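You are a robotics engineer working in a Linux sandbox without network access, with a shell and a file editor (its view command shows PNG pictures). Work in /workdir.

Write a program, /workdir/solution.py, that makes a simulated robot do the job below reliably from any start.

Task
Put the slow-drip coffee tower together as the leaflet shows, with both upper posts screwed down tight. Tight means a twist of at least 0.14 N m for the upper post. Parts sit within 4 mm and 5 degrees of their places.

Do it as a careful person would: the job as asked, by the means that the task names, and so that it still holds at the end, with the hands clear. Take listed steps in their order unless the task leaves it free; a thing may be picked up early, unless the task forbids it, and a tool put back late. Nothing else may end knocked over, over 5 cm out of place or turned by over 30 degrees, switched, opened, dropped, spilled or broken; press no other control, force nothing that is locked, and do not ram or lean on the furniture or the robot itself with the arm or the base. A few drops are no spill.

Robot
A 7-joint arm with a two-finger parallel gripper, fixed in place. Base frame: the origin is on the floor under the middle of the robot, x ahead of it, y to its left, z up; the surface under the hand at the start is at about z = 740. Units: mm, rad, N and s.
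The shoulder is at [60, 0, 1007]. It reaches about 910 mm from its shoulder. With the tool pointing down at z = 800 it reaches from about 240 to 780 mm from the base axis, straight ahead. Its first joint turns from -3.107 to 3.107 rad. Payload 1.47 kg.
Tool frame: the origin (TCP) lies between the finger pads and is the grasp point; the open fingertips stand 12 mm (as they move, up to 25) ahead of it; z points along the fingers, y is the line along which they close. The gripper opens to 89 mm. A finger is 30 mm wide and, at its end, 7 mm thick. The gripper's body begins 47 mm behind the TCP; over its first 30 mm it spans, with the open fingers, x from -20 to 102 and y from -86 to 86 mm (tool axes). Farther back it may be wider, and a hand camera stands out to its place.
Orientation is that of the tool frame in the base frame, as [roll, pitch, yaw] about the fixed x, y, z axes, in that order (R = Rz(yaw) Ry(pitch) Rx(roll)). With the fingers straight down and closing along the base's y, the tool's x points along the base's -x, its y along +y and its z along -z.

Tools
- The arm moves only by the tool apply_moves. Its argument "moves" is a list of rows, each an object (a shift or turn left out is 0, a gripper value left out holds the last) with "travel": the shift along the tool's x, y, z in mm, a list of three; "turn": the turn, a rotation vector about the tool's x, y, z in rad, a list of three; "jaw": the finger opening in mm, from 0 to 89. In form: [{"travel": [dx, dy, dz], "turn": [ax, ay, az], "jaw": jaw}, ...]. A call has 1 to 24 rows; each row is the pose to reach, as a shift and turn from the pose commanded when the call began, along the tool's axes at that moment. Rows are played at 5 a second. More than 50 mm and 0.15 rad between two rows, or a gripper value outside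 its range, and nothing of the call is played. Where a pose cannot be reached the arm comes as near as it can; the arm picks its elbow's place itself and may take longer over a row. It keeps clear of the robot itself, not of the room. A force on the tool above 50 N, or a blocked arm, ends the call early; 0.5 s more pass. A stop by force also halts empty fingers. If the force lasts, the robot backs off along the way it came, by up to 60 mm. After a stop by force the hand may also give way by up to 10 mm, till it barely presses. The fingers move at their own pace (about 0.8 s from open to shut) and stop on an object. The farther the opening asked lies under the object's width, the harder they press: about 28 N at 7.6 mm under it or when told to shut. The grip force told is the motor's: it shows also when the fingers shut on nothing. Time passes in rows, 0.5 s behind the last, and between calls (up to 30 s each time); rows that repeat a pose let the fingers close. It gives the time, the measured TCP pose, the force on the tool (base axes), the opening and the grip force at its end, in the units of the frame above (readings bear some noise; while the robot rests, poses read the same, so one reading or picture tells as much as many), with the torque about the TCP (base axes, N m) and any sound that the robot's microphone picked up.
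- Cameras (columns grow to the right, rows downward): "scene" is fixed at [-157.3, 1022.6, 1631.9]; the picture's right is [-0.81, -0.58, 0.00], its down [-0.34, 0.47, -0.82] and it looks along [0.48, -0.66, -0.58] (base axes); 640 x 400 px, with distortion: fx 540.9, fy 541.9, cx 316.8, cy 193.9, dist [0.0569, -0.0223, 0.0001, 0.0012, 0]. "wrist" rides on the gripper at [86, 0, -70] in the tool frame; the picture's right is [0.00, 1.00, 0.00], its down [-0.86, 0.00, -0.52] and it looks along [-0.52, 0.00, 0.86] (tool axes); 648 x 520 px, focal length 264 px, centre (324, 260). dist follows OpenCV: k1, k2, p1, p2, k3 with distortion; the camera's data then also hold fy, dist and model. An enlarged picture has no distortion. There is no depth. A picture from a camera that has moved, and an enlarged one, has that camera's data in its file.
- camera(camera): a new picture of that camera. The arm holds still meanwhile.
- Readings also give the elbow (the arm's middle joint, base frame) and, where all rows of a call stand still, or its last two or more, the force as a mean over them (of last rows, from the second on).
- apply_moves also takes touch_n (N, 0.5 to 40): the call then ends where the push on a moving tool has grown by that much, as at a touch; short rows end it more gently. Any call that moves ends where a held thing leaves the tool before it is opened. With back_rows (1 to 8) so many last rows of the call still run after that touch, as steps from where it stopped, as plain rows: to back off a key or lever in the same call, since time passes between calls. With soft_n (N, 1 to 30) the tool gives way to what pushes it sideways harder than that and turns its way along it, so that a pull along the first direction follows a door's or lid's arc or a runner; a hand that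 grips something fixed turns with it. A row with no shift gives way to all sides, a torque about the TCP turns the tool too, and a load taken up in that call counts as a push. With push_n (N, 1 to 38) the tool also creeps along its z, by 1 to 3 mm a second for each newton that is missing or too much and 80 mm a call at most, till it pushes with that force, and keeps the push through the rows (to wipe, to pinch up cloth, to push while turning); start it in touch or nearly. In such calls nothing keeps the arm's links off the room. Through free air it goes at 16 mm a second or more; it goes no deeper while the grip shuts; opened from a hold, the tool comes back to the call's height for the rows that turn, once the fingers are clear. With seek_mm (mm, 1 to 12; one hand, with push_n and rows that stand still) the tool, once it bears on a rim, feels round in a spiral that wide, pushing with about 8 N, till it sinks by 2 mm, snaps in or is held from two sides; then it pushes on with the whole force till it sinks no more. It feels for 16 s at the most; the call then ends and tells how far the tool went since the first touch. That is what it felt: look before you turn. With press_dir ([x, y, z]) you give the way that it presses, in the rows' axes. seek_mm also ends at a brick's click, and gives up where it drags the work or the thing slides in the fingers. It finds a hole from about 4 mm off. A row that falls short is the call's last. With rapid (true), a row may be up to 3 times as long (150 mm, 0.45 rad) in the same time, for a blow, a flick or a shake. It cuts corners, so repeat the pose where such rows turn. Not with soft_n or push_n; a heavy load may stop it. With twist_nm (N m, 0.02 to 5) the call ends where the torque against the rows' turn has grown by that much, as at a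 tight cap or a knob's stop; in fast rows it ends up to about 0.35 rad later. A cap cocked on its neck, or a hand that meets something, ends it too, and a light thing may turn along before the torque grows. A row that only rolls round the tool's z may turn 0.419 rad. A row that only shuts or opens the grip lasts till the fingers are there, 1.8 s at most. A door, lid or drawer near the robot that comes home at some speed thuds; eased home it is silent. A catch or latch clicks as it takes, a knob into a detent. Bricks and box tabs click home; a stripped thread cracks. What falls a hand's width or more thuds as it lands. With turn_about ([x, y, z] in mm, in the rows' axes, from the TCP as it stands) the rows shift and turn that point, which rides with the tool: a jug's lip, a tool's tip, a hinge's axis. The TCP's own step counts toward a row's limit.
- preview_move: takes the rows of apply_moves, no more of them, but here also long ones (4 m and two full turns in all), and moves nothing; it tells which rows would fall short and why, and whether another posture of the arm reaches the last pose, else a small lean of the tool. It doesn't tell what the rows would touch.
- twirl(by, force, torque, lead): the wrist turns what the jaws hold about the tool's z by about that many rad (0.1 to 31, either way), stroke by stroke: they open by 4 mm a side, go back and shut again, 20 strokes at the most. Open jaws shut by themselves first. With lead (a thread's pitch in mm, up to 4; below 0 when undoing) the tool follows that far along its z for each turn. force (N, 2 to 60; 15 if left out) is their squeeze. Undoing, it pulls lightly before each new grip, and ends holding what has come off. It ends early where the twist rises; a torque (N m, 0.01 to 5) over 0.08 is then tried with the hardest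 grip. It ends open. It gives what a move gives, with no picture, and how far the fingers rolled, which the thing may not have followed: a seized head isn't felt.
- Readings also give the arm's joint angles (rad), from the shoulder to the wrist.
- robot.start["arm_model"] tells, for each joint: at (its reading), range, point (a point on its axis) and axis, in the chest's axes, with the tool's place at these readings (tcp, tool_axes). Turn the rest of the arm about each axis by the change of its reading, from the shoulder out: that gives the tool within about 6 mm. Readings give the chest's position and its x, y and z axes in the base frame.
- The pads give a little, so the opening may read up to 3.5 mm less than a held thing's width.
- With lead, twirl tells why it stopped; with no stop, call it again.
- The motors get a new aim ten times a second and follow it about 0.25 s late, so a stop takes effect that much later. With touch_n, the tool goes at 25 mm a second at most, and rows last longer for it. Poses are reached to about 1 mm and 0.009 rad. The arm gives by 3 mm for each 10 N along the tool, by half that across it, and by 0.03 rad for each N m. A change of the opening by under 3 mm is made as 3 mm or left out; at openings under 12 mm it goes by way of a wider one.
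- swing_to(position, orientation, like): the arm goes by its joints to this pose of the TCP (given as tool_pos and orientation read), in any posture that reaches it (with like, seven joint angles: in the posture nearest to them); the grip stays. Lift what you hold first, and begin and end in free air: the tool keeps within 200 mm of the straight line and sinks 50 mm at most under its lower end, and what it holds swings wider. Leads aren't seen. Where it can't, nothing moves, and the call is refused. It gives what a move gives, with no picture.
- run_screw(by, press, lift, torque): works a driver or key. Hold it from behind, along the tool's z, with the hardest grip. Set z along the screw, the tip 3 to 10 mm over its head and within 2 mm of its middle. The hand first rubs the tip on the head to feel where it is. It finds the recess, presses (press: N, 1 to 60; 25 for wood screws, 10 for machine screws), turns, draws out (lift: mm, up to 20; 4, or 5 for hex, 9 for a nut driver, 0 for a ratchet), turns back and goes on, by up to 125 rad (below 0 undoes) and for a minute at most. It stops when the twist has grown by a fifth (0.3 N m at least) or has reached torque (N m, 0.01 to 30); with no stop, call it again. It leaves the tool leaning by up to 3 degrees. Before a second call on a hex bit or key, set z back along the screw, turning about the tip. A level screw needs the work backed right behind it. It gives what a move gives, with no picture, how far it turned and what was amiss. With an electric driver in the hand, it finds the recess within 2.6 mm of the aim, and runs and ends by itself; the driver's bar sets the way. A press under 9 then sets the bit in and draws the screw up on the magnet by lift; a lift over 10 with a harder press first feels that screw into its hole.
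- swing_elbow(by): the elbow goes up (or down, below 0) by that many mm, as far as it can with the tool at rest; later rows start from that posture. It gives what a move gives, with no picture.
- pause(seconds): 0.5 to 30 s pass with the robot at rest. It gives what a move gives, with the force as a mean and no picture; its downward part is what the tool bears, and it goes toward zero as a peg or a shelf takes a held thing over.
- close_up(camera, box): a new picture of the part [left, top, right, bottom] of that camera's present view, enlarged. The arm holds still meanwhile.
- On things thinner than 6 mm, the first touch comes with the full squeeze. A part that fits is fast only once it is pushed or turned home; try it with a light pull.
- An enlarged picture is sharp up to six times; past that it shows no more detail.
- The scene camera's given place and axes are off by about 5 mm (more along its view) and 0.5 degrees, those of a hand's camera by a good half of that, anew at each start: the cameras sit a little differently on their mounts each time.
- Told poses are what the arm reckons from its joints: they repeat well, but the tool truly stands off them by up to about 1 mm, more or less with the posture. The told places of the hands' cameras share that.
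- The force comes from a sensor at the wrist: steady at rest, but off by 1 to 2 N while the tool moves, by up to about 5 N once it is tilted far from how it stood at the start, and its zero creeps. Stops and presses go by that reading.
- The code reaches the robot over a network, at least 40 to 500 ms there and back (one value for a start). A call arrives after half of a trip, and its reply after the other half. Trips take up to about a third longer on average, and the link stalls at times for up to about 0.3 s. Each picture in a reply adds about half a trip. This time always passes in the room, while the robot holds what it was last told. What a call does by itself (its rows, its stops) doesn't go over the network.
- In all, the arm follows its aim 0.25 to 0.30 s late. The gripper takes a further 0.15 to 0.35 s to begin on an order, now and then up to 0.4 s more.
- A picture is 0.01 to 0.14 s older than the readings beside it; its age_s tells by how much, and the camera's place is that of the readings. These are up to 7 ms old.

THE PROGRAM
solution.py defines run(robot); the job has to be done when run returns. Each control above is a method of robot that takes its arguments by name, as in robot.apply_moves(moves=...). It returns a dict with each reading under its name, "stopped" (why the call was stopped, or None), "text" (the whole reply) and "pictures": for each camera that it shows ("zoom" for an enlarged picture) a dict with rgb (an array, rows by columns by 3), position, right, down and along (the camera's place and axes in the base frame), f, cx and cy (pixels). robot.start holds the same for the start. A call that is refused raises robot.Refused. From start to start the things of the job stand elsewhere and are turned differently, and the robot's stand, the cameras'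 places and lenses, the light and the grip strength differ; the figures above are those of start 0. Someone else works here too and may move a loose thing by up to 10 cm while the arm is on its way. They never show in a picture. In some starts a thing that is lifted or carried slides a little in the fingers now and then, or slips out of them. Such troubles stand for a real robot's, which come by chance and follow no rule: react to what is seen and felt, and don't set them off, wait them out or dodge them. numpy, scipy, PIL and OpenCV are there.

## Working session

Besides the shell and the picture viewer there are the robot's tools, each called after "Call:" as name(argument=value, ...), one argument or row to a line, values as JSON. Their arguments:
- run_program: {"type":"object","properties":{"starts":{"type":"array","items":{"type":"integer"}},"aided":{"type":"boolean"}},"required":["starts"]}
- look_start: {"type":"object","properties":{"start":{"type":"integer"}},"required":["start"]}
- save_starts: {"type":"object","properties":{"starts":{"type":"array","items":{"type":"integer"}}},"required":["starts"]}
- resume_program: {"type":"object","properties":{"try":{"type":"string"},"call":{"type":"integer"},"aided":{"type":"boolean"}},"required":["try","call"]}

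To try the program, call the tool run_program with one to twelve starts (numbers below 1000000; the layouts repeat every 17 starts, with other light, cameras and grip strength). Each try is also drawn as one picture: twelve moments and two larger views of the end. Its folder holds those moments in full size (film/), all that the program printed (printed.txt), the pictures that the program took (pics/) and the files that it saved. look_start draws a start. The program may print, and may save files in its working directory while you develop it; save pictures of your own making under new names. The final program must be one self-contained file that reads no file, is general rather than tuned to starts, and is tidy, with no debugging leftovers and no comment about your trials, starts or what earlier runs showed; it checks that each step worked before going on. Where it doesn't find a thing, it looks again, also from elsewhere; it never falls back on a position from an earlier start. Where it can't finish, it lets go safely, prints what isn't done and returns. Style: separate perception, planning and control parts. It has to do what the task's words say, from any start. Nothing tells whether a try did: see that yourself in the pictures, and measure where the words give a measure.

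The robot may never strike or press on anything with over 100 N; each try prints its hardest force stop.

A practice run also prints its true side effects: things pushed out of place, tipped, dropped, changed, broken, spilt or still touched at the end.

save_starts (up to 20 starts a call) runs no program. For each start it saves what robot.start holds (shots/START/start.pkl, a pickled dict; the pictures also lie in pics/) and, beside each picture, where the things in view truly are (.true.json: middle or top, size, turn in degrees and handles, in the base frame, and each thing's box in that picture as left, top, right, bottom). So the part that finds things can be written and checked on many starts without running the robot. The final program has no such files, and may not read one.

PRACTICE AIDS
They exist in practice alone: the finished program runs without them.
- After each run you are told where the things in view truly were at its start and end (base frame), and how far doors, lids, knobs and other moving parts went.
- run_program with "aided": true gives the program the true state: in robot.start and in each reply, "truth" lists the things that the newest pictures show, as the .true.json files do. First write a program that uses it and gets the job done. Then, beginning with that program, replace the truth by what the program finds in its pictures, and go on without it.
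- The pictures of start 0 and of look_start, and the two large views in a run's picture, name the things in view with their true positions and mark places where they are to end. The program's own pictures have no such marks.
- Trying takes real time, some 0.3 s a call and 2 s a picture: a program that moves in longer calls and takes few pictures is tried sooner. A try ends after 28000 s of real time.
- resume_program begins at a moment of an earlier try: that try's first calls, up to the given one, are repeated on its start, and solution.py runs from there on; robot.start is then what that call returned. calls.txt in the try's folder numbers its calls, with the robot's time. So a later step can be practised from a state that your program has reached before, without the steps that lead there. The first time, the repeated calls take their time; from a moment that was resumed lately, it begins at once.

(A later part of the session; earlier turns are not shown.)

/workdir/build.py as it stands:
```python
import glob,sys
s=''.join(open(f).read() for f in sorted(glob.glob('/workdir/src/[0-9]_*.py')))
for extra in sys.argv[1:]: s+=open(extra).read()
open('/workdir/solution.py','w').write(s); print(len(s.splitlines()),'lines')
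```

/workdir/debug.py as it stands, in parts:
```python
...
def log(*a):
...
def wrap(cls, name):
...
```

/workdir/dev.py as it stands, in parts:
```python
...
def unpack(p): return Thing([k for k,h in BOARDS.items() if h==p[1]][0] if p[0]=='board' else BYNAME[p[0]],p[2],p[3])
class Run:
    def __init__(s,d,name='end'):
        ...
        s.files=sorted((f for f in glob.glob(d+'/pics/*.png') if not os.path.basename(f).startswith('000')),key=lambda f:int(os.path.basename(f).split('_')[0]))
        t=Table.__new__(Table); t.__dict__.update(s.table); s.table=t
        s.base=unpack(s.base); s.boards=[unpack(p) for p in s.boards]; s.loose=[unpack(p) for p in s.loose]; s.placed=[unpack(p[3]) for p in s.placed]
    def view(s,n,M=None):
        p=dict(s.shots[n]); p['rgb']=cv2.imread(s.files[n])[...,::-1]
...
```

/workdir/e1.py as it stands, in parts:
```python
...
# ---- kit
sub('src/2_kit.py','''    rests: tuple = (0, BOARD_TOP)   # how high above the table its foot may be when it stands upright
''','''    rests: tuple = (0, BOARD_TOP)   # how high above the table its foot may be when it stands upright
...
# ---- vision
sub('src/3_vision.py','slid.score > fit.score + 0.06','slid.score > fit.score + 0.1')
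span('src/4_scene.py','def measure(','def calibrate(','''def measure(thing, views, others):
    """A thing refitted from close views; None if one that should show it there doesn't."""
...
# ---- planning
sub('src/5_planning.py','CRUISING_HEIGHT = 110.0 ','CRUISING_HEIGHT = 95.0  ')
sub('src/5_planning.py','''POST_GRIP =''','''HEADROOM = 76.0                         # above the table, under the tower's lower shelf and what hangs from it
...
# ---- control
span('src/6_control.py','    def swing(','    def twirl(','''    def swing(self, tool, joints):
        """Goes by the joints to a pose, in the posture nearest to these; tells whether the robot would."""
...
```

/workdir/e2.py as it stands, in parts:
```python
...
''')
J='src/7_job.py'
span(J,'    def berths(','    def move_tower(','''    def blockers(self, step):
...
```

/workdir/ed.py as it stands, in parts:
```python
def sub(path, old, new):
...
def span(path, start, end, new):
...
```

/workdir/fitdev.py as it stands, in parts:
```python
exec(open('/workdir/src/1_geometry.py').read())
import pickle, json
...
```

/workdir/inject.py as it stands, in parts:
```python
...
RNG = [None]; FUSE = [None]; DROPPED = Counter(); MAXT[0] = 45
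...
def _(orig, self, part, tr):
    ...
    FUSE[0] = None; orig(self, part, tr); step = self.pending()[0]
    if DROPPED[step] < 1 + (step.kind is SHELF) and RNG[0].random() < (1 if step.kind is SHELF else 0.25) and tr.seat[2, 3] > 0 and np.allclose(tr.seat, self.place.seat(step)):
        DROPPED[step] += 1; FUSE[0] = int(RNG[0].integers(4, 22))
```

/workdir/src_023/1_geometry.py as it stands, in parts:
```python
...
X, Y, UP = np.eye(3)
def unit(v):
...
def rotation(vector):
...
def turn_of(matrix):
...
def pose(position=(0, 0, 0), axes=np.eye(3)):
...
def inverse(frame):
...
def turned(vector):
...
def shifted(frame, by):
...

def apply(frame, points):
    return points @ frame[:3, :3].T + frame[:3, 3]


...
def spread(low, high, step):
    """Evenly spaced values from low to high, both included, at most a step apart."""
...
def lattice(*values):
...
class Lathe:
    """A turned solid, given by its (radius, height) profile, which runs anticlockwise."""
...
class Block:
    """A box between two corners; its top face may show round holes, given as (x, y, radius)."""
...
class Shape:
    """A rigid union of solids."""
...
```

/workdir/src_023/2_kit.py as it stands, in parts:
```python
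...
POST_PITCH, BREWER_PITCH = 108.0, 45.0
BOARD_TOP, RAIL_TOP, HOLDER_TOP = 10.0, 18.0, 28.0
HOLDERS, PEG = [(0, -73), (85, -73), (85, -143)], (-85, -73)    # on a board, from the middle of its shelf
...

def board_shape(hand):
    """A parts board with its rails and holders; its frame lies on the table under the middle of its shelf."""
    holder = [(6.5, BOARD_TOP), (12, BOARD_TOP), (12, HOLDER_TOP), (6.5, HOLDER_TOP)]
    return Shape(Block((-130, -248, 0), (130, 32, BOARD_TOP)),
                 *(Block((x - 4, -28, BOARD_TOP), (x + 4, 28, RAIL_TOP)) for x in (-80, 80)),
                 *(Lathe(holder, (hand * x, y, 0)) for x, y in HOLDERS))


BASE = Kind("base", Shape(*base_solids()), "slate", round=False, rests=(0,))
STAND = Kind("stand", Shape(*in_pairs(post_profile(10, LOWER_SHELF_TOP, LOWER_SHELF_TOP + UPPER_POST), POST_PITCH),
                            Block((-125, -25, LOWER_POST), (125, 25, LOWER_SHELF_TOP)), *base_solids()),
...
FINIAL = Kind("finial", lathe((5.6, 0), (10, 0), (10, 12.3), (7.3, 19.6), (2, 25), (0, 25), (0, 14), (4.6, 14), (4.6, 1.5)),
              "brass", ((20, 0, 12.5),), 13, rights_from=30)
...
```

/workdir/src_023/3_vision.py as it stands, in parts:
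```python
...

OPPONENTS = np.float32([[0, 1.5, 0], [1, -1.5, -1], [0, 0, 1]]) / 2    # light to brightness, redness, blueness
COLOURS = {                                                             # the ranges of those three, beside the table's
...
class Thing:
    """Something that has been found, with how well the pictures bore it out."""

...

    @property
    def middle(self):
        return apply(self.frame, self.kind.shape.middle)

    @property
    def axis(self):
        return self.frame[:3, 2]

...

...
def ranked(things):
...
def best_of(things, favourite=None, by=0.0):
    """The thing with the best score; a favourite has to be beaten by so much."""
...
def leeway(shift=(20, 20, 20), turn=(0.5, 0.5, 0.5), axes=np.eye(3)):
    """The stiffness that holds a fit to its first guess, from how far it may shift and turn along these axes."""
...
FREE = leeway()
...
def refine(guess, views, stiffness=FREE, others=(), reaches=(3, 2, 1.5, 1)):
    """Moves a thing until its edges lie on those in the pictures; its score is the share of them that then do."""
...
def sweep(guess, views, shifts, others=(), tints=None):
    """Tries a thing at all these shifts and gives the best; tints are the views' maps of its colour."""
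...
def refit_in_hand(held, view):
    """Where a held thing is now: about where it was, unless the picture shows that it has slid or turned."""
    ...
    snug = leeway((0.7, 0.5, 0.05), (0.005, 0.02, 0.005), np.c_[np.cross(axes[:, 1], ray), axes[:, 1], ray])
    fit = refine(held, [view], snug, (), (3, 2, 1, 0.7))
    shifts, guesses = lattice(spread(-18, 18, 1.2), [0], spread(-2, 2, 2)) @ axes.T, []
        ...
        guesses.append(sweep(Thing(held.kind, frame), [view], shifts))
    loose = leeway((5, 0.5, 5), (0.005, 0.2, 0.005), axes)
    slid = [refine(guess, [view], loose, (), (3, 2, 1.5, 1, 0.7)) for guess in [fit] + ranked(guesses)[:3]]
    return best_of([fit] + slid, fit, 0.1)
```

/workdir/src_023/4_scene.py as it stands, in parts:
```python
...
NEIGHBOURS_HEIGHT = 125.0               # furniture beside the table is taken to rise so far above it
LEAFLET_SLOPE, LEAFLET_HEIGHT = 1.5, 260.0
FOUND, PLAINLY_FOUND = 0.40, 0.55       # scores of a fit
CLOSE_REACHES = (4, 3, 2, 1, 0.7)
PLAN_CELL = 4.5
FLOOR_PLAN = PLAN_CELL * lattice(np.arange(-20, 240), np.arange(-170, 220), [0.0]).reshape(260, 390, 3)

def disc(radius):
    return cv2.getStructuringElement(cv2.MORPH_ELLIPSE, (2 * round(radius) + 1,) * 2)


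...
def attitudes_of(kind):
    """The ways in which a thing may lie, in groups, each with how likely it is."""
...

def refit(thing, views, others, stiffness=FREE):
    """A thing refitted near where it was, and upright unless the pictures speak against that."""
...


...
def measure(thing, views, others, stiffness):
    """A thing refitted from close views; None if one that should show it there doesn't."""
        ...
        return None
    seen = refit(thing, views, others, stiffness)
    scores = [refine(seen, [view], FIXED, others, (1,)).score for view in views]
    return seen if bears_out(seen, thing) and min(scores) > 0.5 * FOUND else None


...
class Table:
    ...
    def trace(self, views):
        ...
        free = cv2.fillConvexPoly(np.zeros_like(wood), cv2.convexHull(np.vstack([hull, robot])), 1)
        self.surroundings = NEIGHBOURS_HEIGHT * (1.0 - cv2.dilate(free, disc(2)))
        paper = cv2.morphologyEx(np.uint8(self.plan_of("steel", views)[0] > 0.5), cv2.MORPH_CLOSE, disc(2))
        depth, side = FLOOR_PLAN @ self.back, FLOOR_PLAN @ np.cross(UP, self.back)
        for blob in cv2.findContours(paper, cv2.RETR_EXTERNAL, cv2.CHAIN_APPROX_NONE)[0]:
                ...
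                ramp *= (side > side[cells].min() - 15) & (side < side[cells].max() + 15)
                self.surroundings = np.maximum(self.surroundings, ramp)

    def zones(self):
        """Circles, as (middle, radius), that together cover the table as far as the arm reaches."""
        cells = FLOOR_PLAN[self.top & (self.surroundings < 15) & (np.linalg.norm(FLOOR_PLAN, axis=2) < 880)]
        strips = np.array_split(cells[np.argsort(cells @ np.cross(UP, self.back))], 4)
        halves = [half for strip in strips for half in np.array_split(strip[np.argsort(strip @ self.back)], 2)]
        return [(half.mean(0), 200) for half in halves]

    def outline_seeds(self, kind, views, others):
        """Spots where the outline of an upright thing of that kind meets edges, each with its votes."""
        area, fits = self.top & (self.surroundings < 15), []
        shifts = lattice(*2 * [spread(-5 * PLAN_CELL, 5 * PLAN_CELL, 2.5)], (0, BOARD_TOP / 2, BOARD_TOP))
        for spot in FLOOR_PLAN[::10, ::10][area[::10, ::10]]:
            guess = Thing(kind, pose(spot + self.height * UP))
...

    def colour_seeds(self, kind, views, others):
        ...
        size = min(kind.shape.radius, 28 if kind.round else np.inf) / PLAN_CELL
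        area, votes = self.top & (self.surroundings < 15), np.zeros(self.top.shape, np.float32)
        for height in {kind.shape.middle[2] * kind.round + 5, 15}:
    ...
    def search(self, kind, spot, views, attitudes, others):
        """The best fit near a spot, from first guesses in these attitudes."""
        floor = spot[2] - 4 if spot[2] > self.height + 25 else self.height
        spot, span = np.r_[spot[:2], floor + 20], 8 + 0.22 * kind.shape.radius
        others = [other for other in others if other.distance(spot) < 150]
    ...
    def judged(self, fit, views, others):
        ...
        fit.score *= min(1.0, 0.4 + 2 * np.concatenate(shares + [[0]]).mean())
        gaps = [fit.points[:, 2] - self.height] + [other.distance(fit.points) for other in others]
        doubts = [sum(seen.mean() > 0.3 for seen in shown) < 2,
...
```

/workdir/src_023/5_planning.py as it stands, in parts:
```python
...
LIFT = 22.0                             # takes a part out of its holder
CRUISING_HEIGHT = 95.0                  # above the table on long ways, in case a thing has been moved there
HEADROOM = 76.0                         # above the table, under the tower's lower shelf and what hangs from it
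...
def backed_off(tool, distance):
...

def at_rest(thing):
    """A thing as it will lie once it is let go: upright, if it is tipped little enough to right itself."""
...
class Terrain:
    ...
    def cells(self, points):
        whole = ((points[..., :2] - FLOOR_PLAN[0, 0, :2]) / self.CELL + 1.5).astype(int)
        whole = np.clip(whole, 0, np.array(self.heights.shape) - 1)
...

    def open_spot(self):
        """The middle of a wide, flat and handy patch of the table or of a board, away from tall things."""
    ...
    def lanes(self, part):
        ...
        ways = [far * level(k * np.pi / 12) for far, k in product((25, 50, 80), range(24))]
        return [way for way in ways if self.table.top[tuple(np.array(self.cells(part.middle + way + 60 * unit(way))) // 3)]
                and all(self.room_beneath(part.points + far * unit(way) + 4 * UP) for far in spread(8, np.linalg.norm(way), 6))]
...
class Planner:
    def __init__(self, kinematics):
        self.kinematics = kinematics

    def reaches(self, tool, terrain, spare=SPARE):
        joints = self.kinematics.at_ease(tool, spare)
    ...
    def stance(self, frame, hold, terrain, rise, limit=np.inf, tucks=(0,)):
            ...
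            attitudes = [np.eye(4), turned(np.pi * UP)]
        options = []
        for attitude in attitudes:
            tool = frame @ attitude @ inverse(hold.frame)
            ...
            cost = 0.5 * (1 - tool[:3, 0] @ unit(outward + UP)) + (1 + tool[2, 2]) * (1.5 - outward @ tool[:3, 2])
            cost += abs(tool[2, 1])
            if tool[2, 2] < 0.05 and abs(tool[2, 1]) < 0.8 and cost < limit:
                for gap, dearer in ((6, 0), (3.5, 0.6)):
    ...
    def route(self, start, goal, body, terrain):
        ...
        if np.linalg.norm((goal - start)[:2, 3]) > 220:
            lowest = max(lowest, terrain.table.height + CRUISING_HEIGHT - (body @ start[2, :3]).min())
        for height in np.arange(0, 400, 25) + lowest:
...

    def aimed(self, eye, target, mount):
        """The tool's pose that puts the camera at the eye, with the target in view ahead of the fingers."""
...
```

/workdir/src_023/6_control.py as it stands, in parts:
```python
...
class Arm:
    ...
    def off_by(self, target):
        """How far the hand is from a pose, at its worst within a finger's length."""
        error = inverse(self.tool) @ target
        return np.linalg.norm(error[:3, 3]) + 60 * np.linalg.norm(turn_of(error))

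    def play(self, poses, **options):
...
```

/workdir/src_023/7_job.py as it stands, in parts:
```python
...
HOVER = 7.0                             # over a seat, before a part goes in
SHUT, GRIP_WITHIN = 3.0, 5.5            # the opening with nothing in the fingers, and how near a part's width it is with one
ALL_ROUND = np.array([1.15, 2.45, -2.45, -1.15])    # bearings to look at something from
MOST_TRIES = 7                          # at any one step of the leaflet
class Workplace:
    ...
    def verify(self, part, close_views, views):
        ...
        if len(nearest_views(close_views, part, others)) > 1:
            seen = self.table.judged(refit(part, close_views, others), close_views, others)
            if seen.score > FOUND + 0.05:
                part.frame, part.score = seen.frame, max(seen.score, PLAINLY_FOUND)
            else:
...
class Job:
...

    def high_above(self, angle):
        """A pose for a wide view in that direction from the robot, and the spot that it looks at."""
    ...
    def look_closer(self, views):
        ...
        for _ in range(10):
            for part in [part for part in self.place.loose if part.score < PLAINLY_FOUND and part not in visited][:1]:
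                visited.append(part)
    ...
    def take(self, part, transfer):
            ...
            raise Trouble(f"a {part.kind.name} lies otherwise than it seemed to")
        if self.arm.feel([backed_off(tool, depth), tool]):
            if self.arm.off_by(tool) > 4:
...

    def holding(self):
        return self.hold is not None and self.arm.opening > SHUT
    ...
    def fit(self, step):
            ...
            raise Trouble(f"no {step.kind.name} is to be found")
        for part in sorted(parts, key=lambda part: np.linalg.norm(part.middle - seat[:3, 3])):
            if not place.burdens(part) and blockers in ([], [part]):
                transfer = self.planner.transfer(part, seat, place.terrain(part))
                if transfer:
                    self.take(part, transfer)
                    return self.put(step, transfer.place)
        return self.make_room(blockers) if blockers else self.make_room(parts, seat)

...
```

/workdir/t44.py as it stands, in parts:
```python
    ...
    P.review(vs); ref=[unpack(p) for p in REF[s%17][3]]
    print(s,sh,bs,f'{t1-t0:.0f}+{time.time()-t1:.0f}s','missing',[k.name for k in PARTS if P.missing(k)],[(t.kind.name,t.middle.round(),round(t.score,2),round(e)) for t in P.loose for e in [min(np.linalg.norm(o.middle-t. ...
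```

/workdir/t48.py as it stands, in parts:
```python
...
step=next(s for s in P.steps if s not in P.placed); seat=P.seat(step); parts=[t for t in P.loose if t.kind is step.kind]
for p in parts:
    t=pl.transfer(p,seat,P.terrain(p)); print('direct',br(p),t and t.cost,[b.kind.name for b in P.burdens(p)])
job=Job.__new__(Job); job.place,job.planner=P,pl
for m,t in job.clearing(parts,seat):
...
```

```bash
cd /workdir && cat > tmp/e.py <<'E'
from ed import *
sub('src/1_geometry.py','''def apply(frame, points):''','''def apart(first, second):
    """How far two poses of the hand are apart, at their worst within a finger's length."""
    step = inverse(first) @ second
    return np.linalg.norm(step[:3, 3]) + 60 * np.linalg.norm(turn_of(step))


def apply(frame, points):''')
sub('src/6_control.py','''        """How far the hand is from a pose, at its worst within a finger's length."""
        error = inverse(self.tool) @ target
        return np.linalg.norm(error[:3, 3]) + 60 * np.linalg.norm(turn_of(error))
''','''        return apart(self.tool, target)
''')
span('src/2_kit.py','def board_shape','BASE = Kind','''def board_shape(hand):
    """A parts board with its rails, holders and peg; its frame lies on the table under the middle of its shelf."""
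    holder = [(6.5, BOARD_TOP), (12, BOARD_TOP), (12, HOLDER_TOP), (6.5, HOLDER_TOP)]
    peg = [(0, BOARD_TOP), (3.7, BOARD_TOP), (3.7, PEG_TOP), (0, PEG_TOP)]
    return Shape(Block((-130, -249.5, 0), (130, 30.5, BOARD_TOP)),
                 *(Block((x - 4, -28, BOARD_TOP), (x + 4, 28, RAIL_TOP)) for x in (-80, 80)),
                 *(Lathe(holder, (hand * x, y, 0)) for x, y in HOLDERS), Lathe(peg, (hand * PEG[0], PEG[1], 0)))


''')
sub('src/2_kit.py','BOARD_TOP, RAIL_TOP, HOLDER_TOP = 10.0, 18.0, 28.0','BOARD_TOP, RAIL_TOP, PEG_TOP, HOLDER_TOP = 10.0, 18.0, 24.0, 28.0')
sub('src/5_planning.py','''        self.kinematics = kinematics
''','''        self.kinematics = kinematics
        self.failed = []    # poses of the tool at which a grasp has gone wrong
''')
sub('src/5_planning.py','''            cost += abs(tool[2, 1])
''','''            cost += abs(tool[2, 1]) + 3 * sum(apart(tool, other) < 20 for other in failed)
''')
sub('src/5_planning.py','''        options = []
        for attitude in attitudes:''','''        options, failed = [], [tool for tool in self.failed if np.linalg.norm((tool - frame)[:3, 3]) < 130]
        for attitude in attitudes:''')
sub('src/7_job.py','''SHUT, GRIP_WITHIN = 3.0, 5.5            # the opening with nothing in the fingers, and how near a part's width it is with one
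''','''SHUT = 3.0                              # the opening with nothing in the fingers
PADS_GIVE = (-2.0, 4.5)                 # how much less than a held part's width the opening may be
''')
span('src/7_job.py','''        if self.arm.feel([backed_off(tool, depth), tool]):''','''    def holding''','''        try:
            self.grip(part, hold, Stance(tool, opening, tuck=tuck))
        except Trouble:
            self.planner.failed.append(tool)
            self.let_go(opening, depth)
            raise
        self.place.loose.remove(part)
        self.taken_from = part.frame

    def grip(self, part, hold, stance):
        """Slides the open fingers onto a part, shuts them and lifts it."""
        arm, tool, tuck = self.arm, stance.tool, stance.tuck
        if arm.feel([backed_off(tool, max(hold.depth, tuck)), tool]):
            if arm.off_by(tool) > 4:
                raise Trouble(f"the fingers met something beside a {part.kind.name}")
            arm.play([backed_off(arm.aim, 1.5)])
        grasped = inverse(arm.tool) @ part.frame
        arm.jaw(0)
        if not PADS_GIVE[0] < hold.width - arm.opening < PADS_GIVE[1]:
            raise Trouble(f"the fingers have not closed on a {part.kind.name} as they should")
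        self.hold = Hold(part.kind, shifted(grasped, -apply(grasped, part.kind.shape.middle)[1] * Y), hold.width)
        way_out = [shifted(backed_off(arm.aim, back), rise * UP) for back, rise in ((0, 4), (tuck, 4), (tuck, LIFT))]
        if arm.feel(way_out if tuck else way_out[2:], touch=15):
            raise Trouble(f"a {part.kind.name} could not be lifted")

''')
span('src/3_vision.py','''    fit = refine(held, [view], snug''',None,'''    loose = leeway((5, 0.5, 5), (0.005, 0.2, 0.005), axes)
    shifts = lattice(spread(-18, 18, 1.2), [0], spread(-2, 2, 2)) @ axes.T
    best = fit = refine(held, [view], snug, (), (3, 2, 1, 0.7))
    for pitches in (0.12 * np.r_[-4:5], 0.12 * np.r_[-13:-4, 5:14]):
        frames = (pose(grip + slide * axes[:, 2], rotation(pitch * axes[:, 1])) @ shifted(held.frame, -grip)
                  for pitch, slide in product(pitches, np.arange(-10, 26, 5)))
        guesses = ranked(sweep(Thing(held.kind, frame), [view], shifts) for frame in frames)
        slid = [refine(guess, [view], loose, (), (3, 2, 1.5, 1, 0.7)) for guess in [best] + guesses[:3]]
        best = best_of([best] + slid, fit, 0.1)
        if best.score > FOUND:
            break
    return best
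''')
sub('src/4_scene.py','''FOUND, PLAINLY_FOUND = 0.40, 0.55       # scores of a fit
''','')
sub('src/3_vision.py','''OPPONENTS = np''','''FOUND, PLAINLY_FOUND, BEYOND_DOUBT = 0.40, 0.55, 0.62                  # scores of a fit
OPPONENTS = np''')
sub('src/4_scene.py','''def refit(thing, views''','''def turned_about(fit, views, others):
    """The fit or, if it leaves doubt and close views bear that out better, a round part in another attitude."""
    if fit.score > BEYOND_DOUBT or not fit.kind.round:
        return fit
    shifts = lattice(*3 * [spread(-12, 12, 2.4)])
    guesses = ranked(sweep(fit.turned(axes @ fit.frame[:3, :3].T), views, shifts)
                     for attitudes, _ in attitudes_of(fit.kind) for axes in attitudes)
    return best_of([fit] + [refit(guess, views, others) for guess in guesses[:3]], fit, 0.06)


def refit(thing, views''')
sub('src/4_scene.py','''    seen = refit(thing, views, others, stiffness)
    scores''','''    seen = refit(thing, views, others, stiffness)
    if stiffness is FREE:
        seen = turned_about(seen, views, others)
    scores''')
sub('src/7_job.py','''            seen = self.table.judged(refit(part, close_views, others), close_views, others)
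            if seen.score > FOUND + 0.05:
                part.frame, part.score = seen.frame, max(seen.score, PLAINLY_FOUND)''','''            seen = turned_about(refit(part, close_views, others), close_views, others)
            if self.table.judged(seen, close_views, others).score > FOUND + 0.05:
                part.frame, part.score = seen.frame, max(seen.score, BEYOND_DOUBT)''')
sub('src/7_job.py','''            for part in [part for part in self.place.loose if part.score < PLAINLY_FOUND and part not in visited][:1]:''',
'''            for part in [part for part in self.place.loose if part.is_faint and part not in visited][:1]:''')
sub('src/3_vision.py','''    @property
    def points(self):''','''    @property
    def is_faint(self):
        return self.score < (PLAINLY_FOUND if self.axis[2] > 0.99 else BEYOND_DOUBT)

    @property
    def points(self):''')
# the table's rim
sub('src/4_scene.py','''        self.surroundings = NEIGHBOURS_HEIGHT * (1.0 - cv2.dilate(free, disc(2)))
''','''        self.surroundings = NEIGHBOURS_HEIGHT * (1.0 - cv2.dilate(free, disc(2)))
        self.ground = cv2.dilate(np.uint8(self.top), disc(4)) > 0    # where something may have come to lie
''')
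sub('src/4_scene.py','''                self.surroundings = np.maximum(self.surroundings, ramp)
''','''                self.surroundings = np.maximum(self.surroundings, ramp)
                self.ground &= ramp < 15

    def yield_to(self, part):
        """Moves the surroundings back a little if a part has been seen to lie within them."""
        cells = plan_cells(part.middle + 0.7 * (part.points - part.middle))
        for _ in range(3):
            if (self.surroundings[cells] == NEIGHBOURS_HEIGHT).any():
                self.surroundings = cv2.erode(self.surroundings, disc(1))
''')
sub('src/4_scene.py','''def disc(radius):''','''def plan_cells(points, fineness=1):
    """Indices into the floor plan, or into one whose cells are so many times finer."""
    whole = (fineness * ((points[..., :2] - FLOOR_PLAN[0, 0, :2]) / PLAN_CELL + 0.5)).astype(int)
    whole = np.clip(whole, 0, fineness * np.array(FLOOR_PLAN.shape[:2]) - 1)
    return whole[..., 0], whole[..., 1]


def disc(radius):''')
span('src/5_planning.py','''        whole = ((points[..., :2] - FLOOR''','''    def open_spot''','''        return plan_cells(points, 3)

''')
sub('src/5_planning.py','self.table.top[tuple(np.array(self.cells(part.middle + way + 60 * unit(way))) // 3)]','self.table.top[plan_cells(part.middle + way + 60 * unit(way))]')
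sub('src/4_scene.py','cells = FLOOR_PLAN[self.top & (self.surroundings < 15) &','cells = FLOOR_PLAN[self.top & self.ground &')
sub('src/4_scene.py','''        area, fits = self.top & (self.surroundings < 15), []
        shifts = lattice(*2 * [spread(-5 * PLAN_CELL, 5 * PLAN_CELL, 2.5)], (0, BOARD_TOP / 2, BOARD_TOP))
        for spot in FLOOR_PLAN[::10, ::10][area[::10, ::10]]:''','''        shifts, fits = lattice(*2 * [spread(-5 * PLAN_CELL, 5 * PLAN_CELL, 2.5)], (0, BOARD_TOP / 2, BOARD_TOP)), []
        for spot in FLOOR_PLAN[::10, ::10][self.ground[::10, ::10]]:''')
sub('src/4_scene.py','area, votes = self.top & (self.surroundings < 15), np.zeros','area, votes = self.ground, np.zeros')
sub('src/4_scene.py','''        gaps = [fit.points[:, 2] - self.height] + [other''','''        heights = fit.points[:, 2] - self.height
        gaps = [np.where(self.top[plan_cells(fit.points)], heights, np.abs(heights))] + [other''')
sub('src/7_job.py','''                part.frame, part.score = seen.frame, max(seen.score, BEYOND_DOUBT)
''','''                part.frame, part.score = seen.frame, max(seen.score, BEYOND_DOUBT)
''')
sub('src/7_job.py','''        for part in sorted(parts, key=lambda part: np.linalg.norm(part.middle - seat[:3, 3])):
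''','''        for part in sorted(parts, key=lambda part: np.linalg.norm(part.middle - seat[:3, 3])):
            place.table.yield_to(part)
''')
sub('dev.py','s.table=t\n','s.table=t\n        if not hasattr(t,"ground"): t.ground=(cv2.dilate(np.uint8(t.top),disc(4))>0)&((t.surroundings<15)|(t.surroundings==NEIGHBOURS_HEIGHT))\n')
E
PYTHONPATH=. python3 tmp/e.py && python3 t48.py 023_start125 before4; python3 t48.py 023_start125 before5
```

```text
missing ['finial'] 5s
new finial [763.69  -1.85 750.69] [ 0.71 -0.7  -0.02] 0.41
missing [] 24s
direct finial [763.69  -1.85 750.69] [ 0.71 -0.7  -0.02] 0.41 None []
clear finial [763.69  -1.85 750.69] [ 0.71 -0.7  -0.02] 0.41 None 30s
```

```bash
cd /workdir && cat > tmp/e.py <<'E'
from ed import *
sub('src/4_scene.py','''        floor = spot[2] - 4 if spot[2] > self.height + 25 else self.height
''','''        sunk = 0 if self.top[plan_cells(spot)] else 10    # into the gap beside the table
        floor = spot[2] - 4 if spot[2] > self.height + 25 else self.height - sunk
''')
sub('t48.py','''for p in parts:
''','''for p in parts:
    P.table.yield_to(p)
''')
E
PYTHONPATH=. python3 tmp/e.py && python3 t48.py 023_start125 before4; python3 t48.py 023_start125 before5; cat > t50.py <<'E'
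from t45 import *
r=Run('023_start125','end'); r.name='end'; P=workplace(r); pl=Planner(Kinematics(r.start))
p=[t for t in P.loose if t.kind is FINIAL][0]; t0=time.time()
P.verify(p,[r.view(n) for n in range(217,221)],[]); print(p.middle,p.axis,p.score,time.time()-t0)
r=Run('023_start120','end')
for kind,nums,t,oth in r.fits:
    if 131 in nums: s=measure(unpack(t),[r.view(n) for n in nums],[unpack(o) for o in oth],FREE); print(s.middle,s.axis,s.score)
r=Run('023_start129','end')
for kind,nums,t,oth in r.fits:
    if 94 in nums: s=refit_in_hand(unpack(oth[0]),r.view(94)); print(unpack(oth[0]).axis,s.axis,s.score)
E
python3 t50.py
```

```text
new finial [762.95  -0.27 741.83] [-0.05  0.1  -0.99] 0.45
missing [] 5s
direct finial [762.95  -0.27 741.83] [-0.05  0.1  -0.99] 0.45 None []
clear finial [762.95  -0.27 741.83] [-0.05  0.1  -0.99] 0.45 None 10s
new finial [763.49  -1.23 750.79] [-0.28  0.04  0.96] 0.42
missing [] 25s
direct finial [763.49  -1.23 750.79] [-0.28  0.04  0.96] 0.42 None []
clear finial [763.49  -1.23 750.79] [-0.28  0.04  0.96] 0.42 None 33s
[762.41  -0.76 741.73] [-0.06  0.07 -1.  ] 0.6700257046146786 2.424572706222534
[714.9  138.62 748.73] [-0.06 -1.    0.  ] 0.8901587572300692
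[-0.24  0.97  0.  ] [-0.05  0.21 -0.98] 0.7243662487566316
```

```bash
cd /workdir && cat > tmp/e.py <<'E'
from ed import *
sub('src/5_planning.py','CRUISING_HEIGHT = 95.0 ','CRUISING_HEIGHT = 80.0 ')
sub('src/5_planning.py','''def at_rest(thing):''','''def cruising(tool, body, table):
    """The pose above or under the tool's at which the hand, with what it holds, is at its cruising height."""
    return shifted(tool, (table.height + CRUISING_HEIGHT - apply(tool, body)[:, 2].min()) * UP)


def at_rest(thing):''')
sub('src/5_planning.py','terrain.table.height + CRUISING_HEIGHT - (body @ start[2, :3]).min())','cruising(start, body, terrain.table)[2, 3])')
sub('src/5_planning.py','''    def aimed(self''','''    def low_stop(self, start, goal, body, terrain):
        """The last pose on the way to a goal at which the hand can stay low over the table, or None."""
        tools = (cruising(tool, body, terrain.table) for tool in line(goal, start, 25, np.inf)[3:-3])
        return next((tool for tool in tools if terrain.room(apply(tool, body)) >= ROOMY
                     and self.reaches(tool, terrain)), None)

    def aimed(self''')
sub('src/7_job.py','''    def high_above(self''','''    def carry_toward(self, goal):
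        """Carries the held part low over the table for as much of the way as it can, so that it can't fall far."""
        tool = self.planner.low_stop(self.arm.aim, goal, self.body(), self.place.terrain())
        if tool is not None:
            with suppress(OutOfReach):
                self.go(tool)

    def high_above(self''')
sub('src/7_job.py','''                    self.take(part, transfer)
                    return self.put''','''                    self.take(part, transfer)
                    self.carry_toward(transfer.place.tool)
                    return self.put''')
sub('inject.py','int(RNG[0].integers(4, 22))','int(RNG[0].integers(2, 26))')
E
PYTHONPATH=. python3 tmp/e.py && cat >> debug.py <<'E'
@wrap(Job, "carry_toward")
def _(orig, self, goal):
    a, t = self.arm.tool[:3, 3], self.arm.time; orig(self, goal); log(f"    carried {np.linalg.norm((self.arm.tool[:3, 3] - a)[:2]):.0f} left {np.linalg.norm((self.arm.tool - goal)[:2, 3]):.0f} z {self.arm.tool[2, 3]:.0f} {self.arm.time - t:.0f}s")
E
python3 t44.py 023_start115 023_start120 023_start125 023_start129 023_start130 020_start104 020_start109
```

```text
Traceback (most recent call last):
  File "/workdir/t44.py", line 10, in <module>
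    P.review(vs); ref=[unpack(p) for p in REF[s%17][3]]
                                          ~~~^^^^^^
KeyError: 13
```

```bash
cd /workdir && sed -i "s/ref=\[unpack(p) for p in REF\[s%17\]\[3\]\]/ref=[unpack(p) for p in REF[s%17][3]] if s%17 in REF else Run(d,'survey').loose/; s/t.score<PLAINLY_FOUND/t.is_faint/" t44.py && python3 t44.py 023_start115 023_start120 023_start125 023_start129 023_start130 020_start104 020_start109
```

```text
115 [np.float64(0.82), np.float64(0.81)] [0.61, 0.51] 5+21s missing [] [('spreader', array([  6., 700., 759.]), np.float64(0.56), 0)]
120 [np.float64(0.83), np.float64(0.81)] [0.6, 0.57] 5+30s missing [] [('finial', array([714., 144., 752.]), np.float64(0.49), 5)]
125 [np.float64(0.83), np.float64(0.82)] [0.5, 0.58] 5+20s missing [] []
129 [np.float64(0.85), np.float64(0.82)] [0.66, 0.51] 5+60s missing [] [('cylinder', array([836.,  43., 762.]), np.float64(0.54), 2), ('server', array([200., 435., 770.]), np.float64(0.55), 1)]
130 [np.float64(0.81), np.float64(0.78)] [0.49, 0.63] 6+30s missing [] [('cylinder', array([ 517., -139.,  774.]), np.float64(0.46), 1), ('server', array([ 347., -115.,  772.]), np.float64(0.54), 1)]
104 [np.float64(0.84), np.float64(0.81)] [0.62, 0.54] 5+14s missing [] []
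109 [np.float64(0.82), np.float64(0.8)] [0.62, 0.47] 6+68s missing [] [('cylinder', array([ 420., -170.,  772.]), np.float64(0.56), 0), ('server', array([316., -58., 770.]), np.float64(0.57), 0), ('server', array([291., 319., 768.]), np.float64(0.56), 1), ('spreader', array([412., 539., 760.]), np.float64(0.54), 1)]
```

```bash
cd /workdir && sed -i 's/DROPPED\[step\] < 1 + (step.kind is SHELF) and RNG\[0\].random() < (1 if step.kind is SHELF else 0.25)/DROPPED[step] < 1 and RNG[0].random() < (0.4 if step.kind is SHELF else 0.22)/' inject.py && python3 build.py debug.py inject.py && rm -rf runs/020_*/pics runs/022_*/pics; df -h /workdir | tail -1; free -m | head -2
```

```text
2390 lines
/dev/vda        252G  4.2G   78G   6% /
               total        used        free      shared  buff/cache   available
Mem:            3984         350        3500          13         371        3633
```

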